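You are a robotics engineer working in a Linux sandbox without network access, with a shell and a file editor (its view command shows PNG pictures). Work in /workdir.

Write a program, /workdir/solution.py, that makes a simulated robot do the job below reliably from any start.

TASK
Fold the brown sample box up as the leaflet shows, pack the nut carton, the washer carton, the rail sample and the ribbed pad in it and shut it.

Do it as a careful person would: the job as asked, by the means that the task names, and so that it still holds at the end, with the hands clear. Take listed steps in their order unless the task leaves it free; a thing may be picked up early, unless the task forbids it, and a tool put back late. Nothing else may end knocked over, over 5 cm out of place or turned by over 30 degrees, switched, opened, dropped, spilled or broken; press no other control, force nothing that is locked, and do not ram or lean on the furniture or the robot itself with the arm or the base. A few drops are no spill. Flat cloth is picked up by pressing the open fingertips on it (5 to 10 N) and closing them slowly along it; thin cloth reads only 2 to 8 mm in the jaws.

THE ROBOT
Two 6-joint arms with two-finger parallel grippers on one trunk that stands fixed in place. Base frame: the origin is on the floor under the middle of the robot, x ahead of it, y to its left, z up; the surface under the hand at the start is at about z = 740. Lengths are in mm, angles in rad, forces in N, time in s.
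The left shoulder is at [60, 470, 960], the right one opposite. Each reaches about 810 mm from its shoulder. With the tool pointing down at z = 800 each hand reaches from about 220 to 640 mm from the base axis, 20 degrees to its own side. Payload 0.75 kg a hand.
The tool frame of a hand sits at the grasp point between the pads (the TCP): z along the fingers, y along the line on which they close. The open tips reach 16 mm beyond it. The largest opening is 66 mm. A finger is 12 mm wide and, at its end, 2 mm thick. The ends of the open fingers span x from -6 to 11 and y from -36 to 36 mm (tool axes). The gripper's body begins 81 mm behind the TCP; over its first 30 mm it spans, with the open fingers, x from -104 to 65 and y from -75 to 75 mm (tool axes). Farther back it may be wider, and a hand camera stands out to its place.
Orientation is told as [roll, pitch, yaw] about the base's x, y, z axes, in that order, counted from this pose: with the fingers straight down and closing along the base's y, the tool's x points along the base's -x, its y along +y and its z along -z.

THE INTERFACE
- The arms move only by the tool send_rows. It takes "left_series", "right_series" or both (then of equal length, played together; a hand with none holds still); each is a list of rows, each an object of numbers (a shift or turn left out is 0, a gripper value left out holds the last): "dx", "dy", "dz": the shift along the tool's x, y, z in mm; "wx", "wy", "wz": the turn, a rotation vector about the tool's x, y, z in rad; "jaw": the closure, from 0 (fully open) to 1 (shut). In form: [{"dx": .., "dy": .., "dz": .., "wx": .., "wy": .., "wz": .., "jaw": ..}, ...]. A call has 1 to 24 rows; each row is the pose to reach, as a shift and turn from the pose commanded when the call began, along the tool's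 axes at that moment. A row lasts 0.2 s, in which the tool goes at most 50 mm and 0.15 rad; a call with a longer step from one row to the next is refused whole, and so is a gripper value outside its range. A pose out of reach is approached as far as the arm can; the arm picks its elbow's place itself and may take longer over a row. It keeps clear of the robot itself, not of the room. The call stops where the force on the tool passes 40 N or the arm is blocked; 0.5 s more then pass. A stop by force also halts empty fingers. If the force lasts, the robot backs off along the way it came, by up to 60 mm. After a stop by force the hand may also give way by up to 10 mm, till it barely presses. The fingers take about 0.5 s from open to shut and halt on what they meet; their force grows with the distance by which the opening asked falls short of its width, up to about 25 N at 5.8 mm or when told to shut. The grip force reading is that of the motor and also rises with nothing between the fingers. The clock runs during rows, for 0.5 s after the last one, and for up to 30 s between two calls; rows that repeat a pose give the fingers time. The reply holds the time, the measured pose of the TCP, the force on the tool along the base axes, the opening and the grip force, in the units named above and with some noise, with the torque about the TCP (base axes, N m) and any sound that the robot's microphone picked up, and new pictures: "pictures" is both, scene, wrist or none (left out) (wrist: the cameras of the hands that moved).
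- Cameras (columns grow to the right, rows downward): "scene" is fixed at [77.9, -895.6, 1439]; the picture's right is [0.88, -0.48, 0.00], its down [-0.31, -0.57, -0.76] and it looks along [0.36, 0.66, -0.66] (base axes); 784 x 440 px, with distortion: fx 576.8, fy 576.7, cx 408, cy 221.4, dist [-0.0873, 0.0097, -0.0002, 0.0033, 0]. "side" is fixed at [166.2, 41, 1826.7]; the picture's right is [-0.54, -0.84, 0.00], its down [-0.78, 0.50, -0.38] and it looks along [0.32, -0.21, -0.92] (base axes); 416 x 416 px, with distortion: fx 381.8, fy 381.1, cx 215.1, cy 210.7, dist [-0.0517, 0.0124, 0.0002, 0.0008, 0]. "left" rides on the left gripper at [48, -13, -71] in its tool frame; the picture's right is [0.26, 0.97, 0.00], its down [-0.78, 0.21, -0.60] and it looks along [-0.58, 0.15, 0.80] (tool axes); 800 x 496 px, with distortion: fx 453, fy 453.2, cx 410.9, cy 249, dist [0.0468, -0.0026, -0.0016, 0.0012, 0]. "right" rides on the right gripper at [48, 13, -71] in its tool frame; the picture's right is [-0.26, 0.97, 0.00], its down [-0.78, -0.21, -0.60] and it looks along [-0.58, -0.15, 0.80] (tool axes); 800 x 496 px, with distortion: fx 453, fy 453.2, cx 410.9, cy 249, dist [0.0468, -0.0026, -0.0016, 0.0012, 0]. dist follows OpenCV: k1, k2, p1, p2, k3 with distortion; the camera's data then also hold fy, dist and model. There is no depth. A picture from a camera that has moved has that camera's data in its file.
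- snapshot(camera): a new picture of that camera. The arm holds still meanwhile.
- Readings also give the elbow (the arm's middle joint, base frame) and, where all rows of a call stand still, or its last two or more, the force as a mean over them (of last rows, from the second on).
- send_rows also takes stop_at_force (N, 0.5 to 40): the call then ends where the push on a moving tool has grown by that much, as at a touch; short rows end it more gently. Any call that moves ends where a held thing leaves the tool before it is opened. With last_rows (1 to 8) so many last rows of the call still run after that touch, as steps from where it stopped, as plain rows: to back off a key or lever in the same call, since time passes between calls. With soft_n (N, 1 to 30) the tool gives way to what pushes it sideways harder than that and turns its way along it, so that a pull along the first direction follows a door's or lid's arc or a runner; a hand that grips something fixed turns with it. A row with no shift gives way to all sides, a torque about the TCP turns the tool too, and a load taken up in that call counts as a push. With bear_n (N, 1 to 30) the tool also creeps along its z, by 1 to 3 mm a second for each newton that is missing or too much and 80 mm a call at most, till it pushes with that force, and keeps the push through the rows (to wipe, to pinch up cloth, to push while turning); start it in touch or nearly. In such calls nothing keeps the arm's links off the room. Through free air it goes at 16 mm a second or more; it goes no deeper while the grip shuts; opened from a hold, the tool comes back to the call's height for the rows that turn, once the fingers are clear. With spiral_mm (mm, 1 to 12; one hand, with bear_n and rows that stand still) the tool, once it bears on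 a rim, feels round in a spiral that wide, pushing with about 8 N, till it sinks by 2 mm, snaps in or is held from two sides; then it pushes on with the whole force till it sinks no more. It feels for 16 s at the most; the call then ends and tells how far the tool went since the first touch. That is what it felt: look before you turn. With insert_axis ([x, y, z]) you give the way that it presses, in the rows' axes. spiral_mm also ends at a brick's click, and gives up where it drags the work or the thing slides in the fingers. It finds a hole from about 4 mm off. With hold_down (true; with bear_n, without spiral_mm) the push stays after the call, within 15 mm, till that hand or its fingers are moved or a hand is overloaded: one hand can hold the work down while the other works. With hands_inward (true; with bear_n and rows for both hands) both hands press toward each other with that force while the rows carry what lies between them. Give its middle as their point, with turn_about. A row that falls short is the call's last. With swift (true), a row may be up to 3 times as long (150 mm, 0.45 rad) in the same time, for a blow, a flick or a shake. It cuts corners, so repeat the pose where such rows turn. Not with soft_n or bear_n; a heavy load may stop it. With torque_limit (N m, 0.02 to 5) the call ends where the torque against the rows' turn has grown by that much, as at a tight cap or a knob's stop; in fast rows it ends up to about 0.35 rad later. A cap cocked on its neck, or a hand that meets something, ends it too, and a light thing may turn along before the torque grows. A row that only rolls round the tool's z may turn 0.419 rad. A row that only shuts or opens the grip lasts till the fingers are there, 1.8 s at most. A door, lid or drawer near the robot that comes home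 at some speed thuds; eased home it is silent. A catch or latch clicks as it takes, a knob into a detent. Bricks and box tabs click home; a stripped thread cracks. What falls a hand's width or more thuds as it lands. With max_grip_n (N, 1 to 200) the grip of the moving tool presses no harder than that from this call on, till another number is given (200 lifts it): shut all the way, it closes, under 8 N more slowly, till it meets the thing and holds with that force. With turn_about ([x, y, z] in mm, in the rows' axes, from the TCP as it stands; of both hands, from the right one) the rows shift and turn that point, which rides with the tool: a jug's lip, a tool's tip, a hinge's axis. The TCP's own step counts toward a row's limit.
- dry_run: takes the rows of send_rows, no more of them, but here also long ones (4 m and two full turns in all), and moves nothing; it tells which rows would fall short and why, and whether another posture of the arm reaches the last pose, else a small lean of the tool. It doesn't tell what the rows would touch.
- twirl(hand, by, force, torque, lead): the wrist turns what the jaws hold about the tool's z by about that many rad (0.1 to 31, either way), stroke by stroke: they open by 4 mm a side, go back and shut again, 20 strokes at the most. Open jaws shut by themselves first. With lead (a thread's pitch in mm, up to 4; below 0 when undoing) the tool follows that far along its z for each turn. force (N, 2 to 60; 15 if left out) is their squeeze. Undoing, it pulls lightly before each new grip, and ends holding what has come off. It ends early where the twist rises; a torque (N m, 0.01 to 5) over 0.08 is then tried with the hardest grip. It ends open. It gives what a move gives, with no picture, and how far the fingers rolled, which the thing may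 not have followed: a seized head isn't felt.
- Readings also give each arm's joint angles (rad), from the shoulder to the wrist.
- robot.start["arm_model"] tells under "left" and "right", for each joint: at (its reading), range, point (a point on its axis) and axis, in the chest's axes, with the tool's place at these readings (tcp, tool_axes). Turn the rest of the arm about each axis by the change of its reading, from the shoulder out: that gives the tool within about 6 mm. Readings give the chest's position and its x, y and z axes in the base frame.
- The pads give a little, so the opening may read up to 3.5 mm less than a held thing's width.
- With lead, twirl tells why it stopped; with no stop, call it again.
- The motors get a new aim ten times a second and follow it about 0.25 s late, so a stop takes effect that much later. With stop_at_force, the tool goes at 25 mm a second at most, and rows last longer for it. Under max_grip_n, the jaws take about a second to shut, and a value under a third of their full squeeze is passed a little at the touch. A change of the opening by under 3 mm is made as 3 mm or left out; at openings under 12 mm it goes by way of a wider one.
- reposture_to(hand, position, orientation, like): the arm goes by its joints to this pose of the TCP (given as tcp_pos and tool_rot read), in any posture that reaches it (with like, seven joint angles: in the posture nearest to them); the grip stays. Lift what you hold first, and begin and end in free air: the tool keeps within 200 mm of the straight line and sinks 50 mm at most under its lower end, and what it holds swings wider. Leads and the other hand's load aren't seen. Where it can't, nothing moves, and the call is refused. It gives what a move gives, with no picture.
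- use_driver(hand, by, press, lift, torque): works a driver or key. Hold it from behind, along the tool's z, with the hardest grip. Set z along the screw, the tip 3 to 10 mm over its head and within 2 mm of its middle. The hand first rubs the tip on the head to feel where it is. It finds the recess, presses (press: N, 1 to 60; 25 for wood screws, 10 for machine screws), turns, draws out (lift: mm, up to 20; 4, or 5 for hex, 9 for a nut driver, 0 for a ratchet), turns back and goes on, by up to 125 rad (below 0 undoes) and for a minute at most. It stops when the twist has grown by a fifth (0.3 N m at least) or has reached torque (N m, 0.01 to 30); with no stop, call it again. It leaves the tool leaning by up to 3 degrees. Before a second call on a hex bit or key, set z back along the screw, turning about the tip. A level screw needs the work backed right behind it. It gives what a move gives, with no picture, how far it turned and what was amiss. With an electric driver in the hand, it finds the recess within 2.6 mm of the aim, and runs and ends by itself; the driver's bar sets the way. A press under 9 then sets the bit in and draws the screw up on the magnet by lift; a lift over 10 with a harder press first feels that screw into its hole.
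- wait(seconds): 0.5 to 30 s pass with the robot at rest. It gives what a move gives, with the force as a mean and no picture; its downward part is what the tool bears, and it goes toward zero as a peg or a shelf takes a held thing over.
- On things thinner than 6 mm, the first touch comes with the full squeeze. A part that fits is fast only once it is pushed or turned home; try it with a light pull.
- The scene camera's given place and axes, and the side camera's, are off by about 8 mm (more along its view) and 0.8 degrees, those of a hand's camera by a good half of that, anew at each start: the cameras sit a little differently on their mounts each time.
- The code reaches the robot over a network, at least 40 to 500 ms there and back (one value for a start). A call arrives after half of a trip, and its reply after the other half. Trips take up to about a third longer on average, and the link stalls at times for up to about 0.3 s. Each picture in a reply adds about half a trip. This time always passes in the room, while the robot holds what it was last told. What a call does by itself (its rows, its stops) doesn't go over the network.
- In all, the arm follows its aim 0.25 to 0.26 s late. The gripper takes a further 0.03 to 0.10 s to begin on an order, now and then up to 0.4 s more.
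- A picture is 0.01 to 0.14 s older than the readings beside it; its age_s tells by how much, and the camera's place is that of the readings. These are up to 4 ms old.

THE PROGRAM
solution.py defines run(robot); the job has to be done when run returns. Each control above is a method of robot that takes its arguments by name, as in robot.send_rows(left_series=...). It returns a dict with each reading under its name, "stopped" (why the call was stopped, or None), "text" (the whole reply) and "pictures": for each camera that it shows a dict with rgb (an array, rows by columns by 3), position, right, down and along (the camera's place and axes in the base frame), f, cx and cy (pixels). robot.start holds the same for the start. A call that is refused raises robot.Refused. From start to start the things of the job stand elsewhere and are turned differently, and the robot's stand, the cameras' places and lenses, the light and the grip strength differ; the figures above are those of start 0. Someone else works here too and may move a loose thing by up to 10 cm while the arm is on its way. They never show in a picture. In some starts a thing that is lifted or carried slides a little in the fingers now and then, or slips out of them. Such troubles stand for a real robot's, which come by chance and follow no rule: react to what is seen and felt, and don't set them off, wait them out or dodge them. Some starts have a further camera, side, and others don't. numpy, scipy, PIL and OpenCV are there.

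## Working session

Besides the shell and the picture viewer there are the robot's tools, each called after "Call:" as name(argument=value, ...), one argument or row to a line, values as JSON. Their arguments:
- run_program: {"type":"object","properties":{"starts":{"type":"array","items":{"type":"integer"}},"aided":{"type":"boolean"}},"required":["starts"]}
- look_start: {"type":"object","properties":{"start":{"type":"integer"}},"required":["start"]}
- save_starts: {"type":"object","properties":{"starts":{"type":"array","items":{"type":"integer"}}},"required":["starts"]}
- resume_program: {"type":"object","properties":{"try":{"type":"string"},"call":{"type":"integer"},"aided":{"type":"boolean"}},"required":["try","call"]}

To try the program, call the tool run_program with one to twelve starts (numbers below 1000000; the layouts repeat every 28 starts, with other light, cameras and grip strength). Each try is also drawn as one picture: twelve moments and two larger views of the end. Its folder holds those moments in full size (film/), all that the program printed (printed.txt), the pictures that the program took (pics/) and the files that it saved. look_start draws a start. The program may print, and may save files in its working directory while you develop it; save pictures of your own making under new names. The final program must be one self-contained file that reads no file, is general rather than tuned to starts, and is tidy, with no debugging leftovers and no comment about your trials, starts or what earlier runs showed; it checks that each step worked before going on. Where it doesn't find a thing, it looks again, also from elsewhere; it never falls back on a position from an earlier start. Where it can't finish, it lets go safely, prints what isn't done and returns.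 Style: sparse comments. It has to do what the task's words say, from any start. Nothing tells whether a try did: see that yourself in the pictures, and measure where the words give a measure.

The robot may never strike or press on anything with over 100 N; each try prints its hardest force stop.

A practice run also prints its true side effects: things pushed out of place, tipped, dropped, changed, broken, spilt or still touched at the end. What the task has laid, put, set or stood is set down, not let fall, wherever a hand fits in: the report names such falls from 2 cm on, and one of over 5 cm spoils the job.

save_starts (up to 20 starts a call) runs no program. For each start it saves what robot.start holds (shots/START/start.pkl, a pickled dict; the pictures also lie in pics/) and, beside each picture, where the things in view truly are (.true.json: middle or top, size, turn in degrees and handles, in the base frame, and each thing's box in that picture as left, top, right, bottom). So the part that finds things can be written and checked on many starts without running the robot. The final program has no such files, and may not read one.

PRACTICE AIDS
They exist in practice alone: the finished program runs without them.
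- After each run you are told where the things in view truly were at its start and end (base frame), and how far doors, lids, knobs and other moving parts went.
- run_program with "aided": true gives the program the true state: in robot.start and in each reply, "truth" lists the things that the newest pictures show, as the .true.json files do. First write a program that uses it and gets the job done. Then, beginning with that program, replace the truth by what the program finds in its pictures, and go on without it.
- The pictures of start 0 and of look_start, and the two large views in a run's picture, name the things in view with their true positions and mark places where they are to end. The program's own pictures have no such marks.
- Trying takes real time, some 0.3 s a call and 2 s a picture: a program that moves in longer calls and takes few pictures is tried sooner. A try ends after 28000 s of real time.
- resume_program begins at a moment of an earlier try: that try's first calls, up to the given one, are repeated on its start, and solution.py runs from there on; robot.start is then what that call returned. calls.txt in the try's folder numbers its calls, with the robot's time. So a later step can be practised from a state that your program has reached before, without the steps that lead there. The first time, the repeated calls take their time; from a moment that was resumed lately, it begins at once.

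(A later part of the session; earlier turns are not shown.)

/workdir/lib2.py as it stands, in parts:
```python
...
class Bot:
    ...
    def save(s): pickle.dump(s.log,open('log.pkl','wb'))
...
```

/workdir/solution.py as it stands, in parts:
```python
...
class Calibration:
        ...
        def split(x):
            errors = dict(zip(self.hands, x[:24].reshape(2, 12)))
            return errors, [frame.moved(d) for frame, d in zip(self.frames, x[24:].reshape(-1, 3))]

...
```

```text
truly, at the end (base frame, mm): brown sample box middle [408.0, -47.0, 741.0], turned -8.0 degrees; nut carton middle [458.0, -38.0, 752.0], turned -94.0 degrees; brown sample box inside top [408.0, -45.0, 743.0], turned -8.0 degrees; washer carton middle [368.0, -13.0, 752.0], turned 82.0 degrees; rail sample middle [413.0, -27.0, 753.0], turned -97.0 degrees; ribbed pad middle [358.0, -77.0, 752.0], turned -98.0 degrees; brown sample box wall top middle [398.0, -120.0, 790.0], turned to 80.2 degrees (shut 90.0, open 0.0); brown sample box front wall middle [397.0, -123.0, 766.0], turned to 89.5 degrees (shut 90.0, open 0.0); brown sample box inner wall middle [398.0, -116.0, 767.0], turned to 98.8 degrees (shut 90.0, open 0.0); brown sample box lid flap middle [399.0, -112.0, 765.0], turned to 85.4 degrees (shut 90.0, open 0.0); brown sample box left front ear middle [331.0, -110.0, 766.0], turned to 89.6 degrees (shut 90.0, open 0.0); brown sample box right front ear middle [465.0, -129.0, 766.0], turned to 89.6 degrees (shut 90.0, open 0.0); brown sample box back wall middle [419.0, 30.0, 766.0], turned to 87.7 degrees (shut 90.0, open 0.0); brown sample box lid middle [409.0, -40.0, 787.0], turned to 94.3 degrees (shut 90.0, open 0.0); brown sample box left back ear middle [349.0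, 35.0, 766.0], turned to 89.4 degrees (shut 90.0, open 0.0); brown sample box right back ear middle [487.0, 16.0, 766.0], turned to 89.5 degrees (shut 90.0, open 0.0)
truly, parts that move: brown sample box left lid wing turns from 90 (shut) to 0 (open) degrees: 0 at the start, 0 to 159.9 on the way, 94.6 at the end; brown sample box wall top turns from 90 (shut) to 0 (open) degrees: -0 at the start, -0.1 to 98.4 on the way, 80.2 at the end; brown sample box inner wall turns from 90 (shut) to 0 (open) degrees: 0 at the start, 0 to 109.8 on the way, 98.8 at the end; brown sample box front wall turns from 90 (shut) to 0 (open) degrees: -0 at the start, -0.1 to 90.7 on the way, 89.5 at the end; brown sample box right front ear turns from 90 (shut) to 0 (open) degrees: -0 at the start, -19.5 to 143.5 on the way, 89.6 at the end; brown sample box left back ear turns from 90 (shut) to 0 (open) degrees: 0 at the start, -26.4 to 149 on the way, 89.4 at the end; brown sample box right side turns from 90 (shut) to 0 (open) degrees: 0 at the start, 0 to 143.1 on the way, 89.6 at the end; brown sample box lid turns from 90 (shut) to 0 (open) degrees: 0 at the start, -0.3 to 94.3 on the way, 94.3 at the end
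slide the flat box within reach: stopped in row 4 (right hand): the held thing left the tool; the commanded pose is now the measured one
pack the rail sample: stopped in row 4 (right hand): the held thing left the tool; the commanded pose is now the measured one
The box is folded, packed and shut.

start 327: the program ran to its end; ended at 1015 s after 402 calls; force stops 0; side effects: none; picture: runs/087_start327/film.png
truly, at the start (base frame, mm): brown sample box middle [380.0, -118.0, 741.0], turned 159.0 degrees; nut carton middle [382.0, 148.0, 749.0], turned 35.0 degrees; brown sample box inside top [380.0, -119.0, 743.0], turned 159.0 degrees; washer carton middle [324.0, 278.0, 749.0], turned -137.0 degrees; rail sample middle [537.0, -373.0, 750.0], turned -65.0 degrees; ribbed pad middle [436.0, -452.0, 749.0], turned 69.0 degrees; brown sample box left lid wing middle [413.0, -343.0, 741.0], turned to 0.0 degrees (shut 90.0, open 0.0); brown sample box lid middle [311.0, -301.0, 741.0], turned to 0.0 degrees (shut 90.0, open 0.0); brown sample box lid flap middle [279.0, -387.0, 741.0], turned to 0.0 degrees (shut 90.0, open 0.0); brown sample box left back ear middle [458.0, -254.0, 741.0], turned to 0.0 degrees (shut 90.0, open 0.0); brown sample box right front ear middle [304.0, 21.0, 741.0], turned to -0.0 degrees (shut 90.0, open 0.0); brown sample box back wall middle [345.0, -212.0, 741.0], turned to -0.0 degrees (shut 90.0, open 0.0); brown sample box inner wall middle [435.0, 27.0, 741.0], turned to 0.0 degrees (shut 90.0, open 0.0); brown sample box wall top middle [426.0, 2.0, 741.0], turned to -0.0 degrees (shut 90.0, open 0.0); brown sample box front wall middle [416.0, -24.0, 741.0], turned to -0.0 degrees (shut 90.0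, open 0.0); brown sample box right lid wing middle [207.0, -265.0, 741.0], turned to 0.0 degrees (shut 90.0, open 0.0)
truly, at the end (base frame, mm): brown sample box middle [398.0, 41.0, 741.0], turned -172.0 degrees; nut carton middle [442.0, 57.0, 752.0], turned -82.0 degrees; brown sample box inside top [398.0, 39.0, 743.0], turned -172.0 degrees; washer carton middle [350.0, 61.0, 752.0], turned 96.0 degrees; rail sample middle [396.0, 57.0, 753.0], turned 98.0 degrees; ribbed pad middle [359.0, -10.0, 752.0], turned 98.0 degrees; brown sample box wall top middle [387.0, 114.0, 790.0], turned to 81.1 degrees (shut 90.0, open 0.0); brown sample box front wall middle [387.0, 117.0, 766.0], turned to 89.5 degrees (shut 90.0, open 0.0); brown sample box inner wall middle [388.0, 110.0, 767.0], turned to 98.0 degrees (shut 90.0, open 0.0); brown sample box lid flap middle [389.0, 106.0, 765.0], turned to 85.8 degrees (shut 90.0, open 0.0); brown sample box right front ear middle [321.0, 104.0, 766.0], turned to 89.6 degrees (shut 90.0, open 0.0); brown sample box left front ear middle [454.0, 123.0, 766.0], turned to 89.6 degrees (shut 90.0, open 0.0); brown sample box back wall middle [409.0, -36.0, 766.0], turned to 88.1 degrees (shut 90.0, open 0.0); brown sample box lid middle [399.0, 34.0, 787.0], turned to 93.9 degrees (shut 90.0, open 0.0); brown sample box right back ear middle [339.0, -42.0, 766.0], turned to 89.4 degrees (shut 90.0, open 0.0); brown sample box left back ear middle [477.0, -22.0, 766.0], turned to 90.3 degrees (shut 90.0, open 0.0)
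truly, parts that move: brown sample box left lid wing turns from 90 (shut) to 0 (open) degrees: 0 at the start, 0 to 157 on the way, 92.8 at the end; brown sample box lid turns from 90 (shut) to 0 (open) degrees: 0 at the start, -0.4 to 93.9 on the way, 93.9 at the end; brown sample box lid flap turns from 90 (shut) to 0 (open) degrees: 0 at the start, 0 to 116.8 on the way, 85.8 at the end; brown sample box left back ear turns from 90 (shut) to 0 (open) degrees: 0 at the start, -20.2 to 151 on the way, 90.3 at the end; brown sample box right front ear turns from 90 (shut) to 0 (open) degrees: -0 at the start, -26.5 to 151.8 on the way, 89.6 at the end; brown sample box back wall turns from 90 (shut) to 0 (open) degrees: -0 at the start, -0.1 to 90.5 on the way, 88.1 at the end; brown sample box inner wall turns from 90 (shut) to 0 (open) degrees: 0 at the start, 0 to 109.2 on the way, 98 at the end; brown sample box wall top turns from 90 (shut) to 0 (open) degrees: -0 at the start, -0.1 to 99.1 on the way, 81.1 at the end
The box is folded, packed and shut.

start 337: the program ran to its end; ended at 961 s after 431 calls; force stops 0; side effects: none; picture: runs/087_start337/film.png
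truly, at the start (base frame, mm): brown sample box middle [460.0, -121.0, 741.0], turned 16.0 degrees; nut carton middle [544.0, 323.0, 749.0], turned 15.0 degrees; brown sample box inside top [459.0, -120.0, 743.0], turned 16.0 degrees; washer carton middle [658.0, 238.0, 749.0], turned 27.0 degrees; rail sample middle [715.0, -398.0, 750.0], turned 98.0 degrees; ribbed pad middle [451.0, -405.0, 749.0], turned 95.0 degrees; brown sample box left front ear middle [373.0, -254.0, 741.0], turned to -0.0 degrees (shut 90.0, open 0.0); brown sample box left side middle [344.0, -155.0, 741.0], turned to 0.0 degrees (shut 90.0, open 0.0); brown sample box left lid wing middle [298.0, 39.0, 741.0], turned to 0.0 degrees (shut 90.0, open 0.0); brown sample box front wall middle [488.0, -218.0, 741.0], turned to -0.0 degrees (shut 90.0, open 0.0); brown sample box wall top middle [496.0, -244.0, 741.0], turned to -0.0 degrees (shut 90.0, open 0.0); brown sample box inner wall middle [504.0, -270.0, 741.0], turned to 0.0 degrees (shut 90.0, open 0.0); brown sample box lid middle [405.0, 67.0, 741.0], turned to 0.0 degrees (shut 90.0, open 0.0); brown sample box lid flap middle [379.0, 154.0, 741.0], turned to 0.0 degrees (shut 90.0, open 0.0); brown sample box left back ear middle [316.0, -59.0, 741.0], turned to 0.0 degrees (shut 90.0, open 0.0); brown sample box back wall middle [432.0, -25.0, 741.0], turned to -0.0 degrees (shut 90.0, open 0.0)
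truly, at the end (base frame, mm): brown sample box middle [413.0, -46.0, 741.0], turned -8.0 degrees; nut carton middle [462.0, -38.0, 752.0], turned -95.0 degrees; brown sample box inside top [413.0, -45.0, 743.0], turned -8.0 degrees; washer carton middle [372.0, -12.0, 752.0], turned -97.0 degrees; rail sample middle [418.0, -26.0, 753.0], turned -98.0 degrees; ribbed pad middle [367.0, -76.0, 752.0], turned 172.0 degrees; brown sample box wall top middle [402.0, -119.0, 790.0], turned to 82.3 degrees (shut 90.0, open 0.0); brown sample box front wall middle [402.0, -122.0, 766.0], turned to 89.5 degrees (shut 90.0, open 0.0); brown sample box inner wall middle [403.0, -115.0, 767.0], turned to 96.9 degrees (shut 90.0, open 0.0); brown sample box lid flap middle [403.0, -112.0, 765.0], turned to 87.0 degrees (shut 90.0, open 0.0); brown sample box left front ear middle [335.0, -109.0, 766.0], turned to 89.6 degrees (shut 90.0, open 0.0); brown sample box right front ear middle [469.0, -129.0, 766.0], turned to 89.6 degrees (shut 90.0, open 0.0); brown sample box back wall middle [424.0, 30.0, 766.0], turned to 89.2 degrees (shut 90.0, open 0.0); brown sample box lid middle [414.0, -41.0, 787.0], turned to 92.8 degrees (shut 90.0, open 0.0); brown sample box left back ear middle [354.0, 36.0, 766.0], turned to 89.5 degrees (shut 90.0, open 0.0); brown sample box right back ear middle [492.0, 16.0, 766.0], turned to 89.9 degrees (shut 90.0, open 0.0)
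truly, parts that move: brown sample box left front ear turns from 90 (shut) to 0 (open) degrees: -0 at the start, -24.6 to 150.6 on the way, 89.6 at the end; brown sample box left side turns from 90 (shut) to 0 (open) degrees: 0 at the start, 0 to 144.9 on the way, 89.4 at the end; brown sample box left lid wing turns from 90 (shut) to 0 (open) degrees: 0 at the start, 0 to 158.4 on the way, 93.9 at the end; brown sample box front wall turns from 90 (shut) to 0 (open) degrees: -0 at the start, -0.1 to 90.8 on the way, 89.5 at the end; brown sample box wall top turns from 90 (shut) to 0 (open) degrees: -0 at the start, -0.1 to 98.9 on the way, 82.3 at the end; brown sample box inner wall turns from 90 (shut) to 0 (open) degrees: 0 at the start, 0 to 106.9 on the way, 96.9 at the end; brown sample box lid turns from 90 (shut) to 0 (open) degrees: 0 at the start, -0.1 to 92.8 on the way, 92.8 at the end; brown sample box lid flap turns from 90 (shut) to 0 (open) degrees: 0 at the start, 0 to 117.9 on the way, 87 at the end
The box is folded, packed and shut.

start 4021: the program ran to its end; ended at 939 s after 430 calls; force stops 0; side effects: none; picture: runs/087_start4021/film.png
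truly, at the start (base frame, mm): brown sample box middle [433.0, -69.0, 741.0], turned 13.0 degrees; nut carton middle [297.0, 290.0, 749.0], turned -47.0 degrees; brown sample box inside top [433.0, -67.0, 743.0], turned 13.0 degrees; washer carton middle [631.0, 256.0, 749.0], turned 20.0 degrees; rail sample middle [353.0, -321.0, 750.0], turned 35.0 degrees; ribbed pad middle [526.0, -328.0, 749.0], turned -85.0 degrees; brown sample box left lid wing middle [280.0, 100.0, 741.0], turned to 0.0 degrees (shut 90.0, open 0.0); brown sample box lid middle [388.0, 122.0, 741.0], turned to 0.0 degrees (shut 90.0, open 0.0); brown sample box back wall middle [410.0, 30.0, 741.0], turned to -0.0 degrees (shut 90.0, open 0.0); brown sample box left back ear middle [293.0, 1.0, 741.0], turned to 0.0 degrees (shut 90.0, open 0.0); brown sample box lid flap middle [366.0, 211.0, 741.0], turned to 0.0 degrees (shut 90.0, open 0.0); brown sample box right lid wing middle [494.0, 151.0, 741.0], turned to 0.0 degrees (shut 90.0, open 0.0); brown sample box left side middle [316.0, -96.0, 741.0], turned to 0.0 degrees (shut 90.0, open 0.0); brown sample box right back ear middle [527.0, 57.0, 741.0], turned to 0.0 degrees (shut 90.0, open 0.0); brown sample box left front ear middle [340.0, -196.0, 741.0], turned to -0.0 degrees (shut 90.0, open 0.0); brown sample box right side middle [550.0, -41.0, 741.0], turned to 0.0 degrees (shut 90.0, open 0.0)
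truly, at the end (base frame, mm): brown sample box middle [408.0, -44.0, 741.0], turned -8.0 degrees; nut carton middle [459.0, -35.0, 752.0], turned -94.0 degrees; brown sample box inside top [408.0, -43.0, 743.0], turned -8.0 degrees; washer carton middle [367.0, -10.0, 752.0], turned -97.0 degrees; rail sample middle [413.0, -29.0, 753.0], turned 83.0 degrees; brown sample box wall top middle [398.0, -117.0, 790.0], turned to 80.0 degrees (shut 90.0, open 0.0); brown sample box front wall middle [398.0, -121.0, 766.0], turned to 89.5 degrees (shut 90.0, open 0.0); brown sample box inner wall middle [399.0, -114.0, 767.0], turned to 99.0 degrees (shut 90.0, open 0.0); brown sample box lid flap middle [399.0, -110.0, 765.0], turned to 86.8 degrees (shut 90.0, open 0.0); brown sample box left front ear middle [331.0, -108.0, 766.0], turned to 89.6 degrees (shut 90.0, open 0.0); brown sample box right front ear middle [465.0, -126.0, 766.0], turned to 89.6 degrees (shut 90.0, open 0.0); brown sample box back wall middle [419.0, 32.0, 766.0], turned to 88.7 degrees (shut 90.0, open 0.0); brown sample box lid middle [409.0, -39.0, 787.0], turned to 93.2 degrees (shut 90.0, open 0.0); brown sample box left back ear middle [349.0, 38.0, 766.0], turned to 89.5 degrees (shut 90.0, open 0.0); brown sample box right back ear middle [487.0, 18.0, 766.0], turned to 91.7 degrees (shut 90.0, open 0.0); brown sample box left lid wing middle [319.0, -29.0, 769.0], turned to 93.9 degrees (shut 90.0, open 0.0)
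truly, parts that move: brown sample box left lid wing turns from 90 (shut) to 0 (open) degrees: 0 at the start, 0 to 158.4 on the way, 93.9 at the end; brown sample box lid turns from 90 (shut) to 0 (open) degrees: 0 at the start, -0.4 to 93.2 on the way, 93.2 at the end; brown sample box back wall turns from 90 (shut) to 0 (open) degrees: -0 at the start, -0.1 to 90.5 on the way, 88.7 at the end; brown sample box left back ear turns from 90 (shut) to 0 (open) degrees: 0 at the start, -26.7 to 150.5 on the way, 89.5 at the end; brown sample box lid flap turns from 90 (shut) to 0 (open) degrees: 0 at the start, 0 to 115.4 on the way, 86.8 at the end; brown sample box right lid wing turns from 90 (shut) to 0 (open) degrees: 0 at the start, 0 to 153.7 on the way, 90.6 at the end; brown sample box left side turns from 90 (shut) to 0 (open) degrees: 0 at the start, 0 to 145.7 on the way, 89.3 at the end; brown sample box right back ear turns from 90 (shut) to 0 (open) degrees: 0 at the start, -15 to 151.8 on the way, 91.7 at the end
The box is folded, packed and shut.

start 77777: the program ran to its end; ended at 986 s after 430 calls; force stops 0; side effects: none; picture: runs/087_start77777/film.png
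truly, at the start (base frame, mm): brown sample box middle [354.0, -187.0, 741.0], turned 38.0 degrees; nut carton middle [587.0, 223.0, 749.0], turned -123.0 degrees; brown sample box inside top [353.0, -186.0, 743.0], turned 38.0 degrees; washer carton middle [471.0, 313.0, 749.0], turned -172.0 degrees; rail sample middle [333.0, -471.0, 750.0], turned -50.0 degrees; ribbed pad middle [516.0, -478.0, 749.0], turned 118.0 degrees; brown sample box right lid wing middle [320.0, 38.0, 741.0], turned to 0.0 degrees (shut 90.0, open 0.0); brown sample box right back ear middle [388.0, -35.0, 741.0], turned to 0.0 degrees (shut 90.0, open 0.0); brown sample box left front ear middle [321.0, -342.0, 741.0], turned to -0.0 degrees (shut 90.0, open 0.0); brown sample box inner wall middle [448.0, -310.0, 741.0], turned to -0.0 degrees (shut 90.0, open 0.0); brown sample box lid middle [234.0, -32.0, 741.0], turned to -0.0 degrees (shut 90.0, open 0.0); brown sample box wall top middle [432.0, -289.0, 741.0], turned to -0.0 degrees (shut 90.0, open 0.0); brown sample box front wall middle [415.0, -267.0, 741.0], turned to -0.0 degrees (shut 90.0, open 0.0); brown sample box back wall middle [292.0, -108.0, 741.0], turned to -0.0 degrees (shut 90.0, open 0.0); brown sample box lid flap middle [179.0, 40.0, 741.0], turned to 0.0 degrees (shut 90.0, open 0.0); brown sample box right side middle [449.0, -114.0, 741.0], turned to 0.0 degrees (shut 90.0, open 0.0)
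truly, at the end (base frame, mm): brown sample box middle [407.0, -48.0, 741.0], turned -9.0 degrees; nut carton middle [456.0, -38.0, 752.0], turned -98.0 degrees; washer carton middle [370.0, -11.0, 752.0], turned 81.0 degrees; rail sample middle [413.0, -34.0, 753.0], turned 81.0 degrees; ribbed pad middle [360.0, -78.0, 752.0], turned 171.0 degrees; brown sample box wall top middle [395.0, -120.0, 790.0], turned to 80.9 degrees (shut 90.0, open 0.0); brown sample box front wall middle [394.0, -124.0, 766.0], turned to 89.5 degrees (shut 90.0, open 0.0); brown sample box inner wall middle [395.0, -117.0, 767.0], turned to 98.3 degrees (shut 90.0, open 0.0); brown sample box lid flap middle [396.0, -112.0, 765.0], turned to 85.0 degrees (shut 90.0, open 0.0); brown sample box left front ear middle [328.0, -109.0, 766.0], turned to 89.6 degrees (shut 90.0, open 0.0); brown sample box right front ear middle [461.0, -131.0, 766.0], turned to 89.6 degrees (shut 90.0, open 0.0); pipe saddle middle [495.0, 395.0, 755.0], turned -90.0 degrees; post cap middle [420.0, 395.0, 750.0], turned -90.0 degrees; brown sample box back wall middle [419.0, 29.0, 766.0], turned to 87.5 degrees (shut 90.0, open 0.0); brown sample box lid middle [408.0, -41.0, 787.0], turned to 94.5 degrees (shut 90.0, open 0.0); brown sample box left back ear middle [350.0, 36.0, 766.0], turned to 89.4 degrees (shut 90.0, open 0.0)
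truly, parts that move: brown sample box right lid wing turns from 90 (shut) to 0 (open) degrees: 0 at the start, -0.1 to 156.7 on the way, 92.3 at the end; brown sample box right back ear turns from 90 (shut) to 0 (open) degrees: 0 at the start, -16 to 153.3 on the way, 90 at the end; brown sample box left front ear turns from 90 (shut) to 0 (open) degrees: -0 at the start, -25.7 to 150.4 on the way, 89.6 at the end; brown sample box inner wall turns from 90 (shut) to 0 (open) degrees: -0 at the start, -0.7 to 109.1 on the way, 98.3 at the end; brown sample box lid turns from 90 (shut) to 0 (open) degrees: -0 at the start, -0.3 to 94.5 on the way, 94.5 at the end; brown sample box wall top turns from 90 (shut) to 0 (open) degrees: -0 at the start, -0.7 to 98.9 on the way, 80.9 at the end; brown sample box front wall turns from 90 (shut) to 0 (open) degrees: -0 at the start, -0.1 to 90.7 on the way, 89.5 at the end; brown sample box back wall turns from 90 (shut) to 0 (open) degrees: -0 at the start, -0.1 to 90.5 on the way, 87.5 at the end
The box is folded, packed and shut.
```

```bash
cd /workdir; python3 - <<'E'
import glob
from PIL import Image, ImageDraw
runs = sorted(glob.glob('runs/087_start*')) + sorted(glob.glob('runs/086_start*'))
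sheet = Image.new('RGB', (1680, 5*176), 'black')
for k, d in enumerate(runs):
    pics = sorted(p for p in glob.glob(d + '/pics/*') if not p.endswith('.json'))
    for j, p in enumerate((pics[-3], pics[-1])):
        im = Image.open(p).convert('RGB').resize((280, 174))
        ImageDraw.Draw(im).text((4, 4), d.split('start')[1], fill='yellow')
        sheet.paste(im, ((k % 3) * 560 + j * 280, (k // 3) * 176))
sheet.save('v/check087.png')
E
cmp solution.py runs/087_start77777/solution.py && echo "solution.py is the tested file"; grep -cE "truth|pickle|open\(|imwrite|imread" solution.py; cp -r src src_bak11
```

```text
solution.py is the tested file
0
```

View /workdir/v/check087.png

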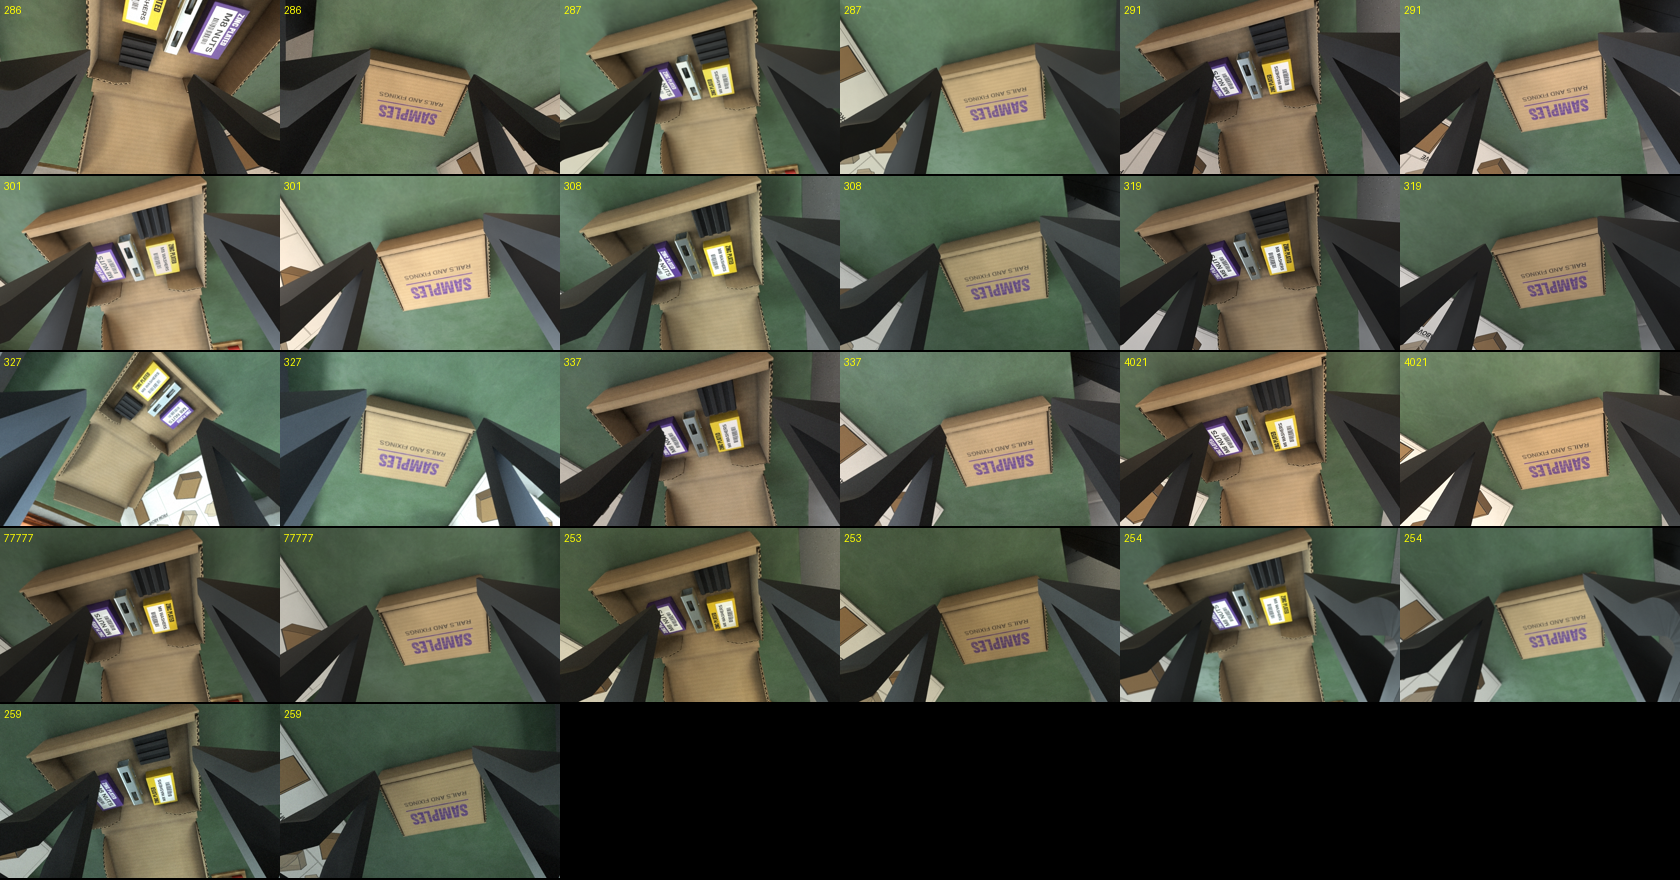

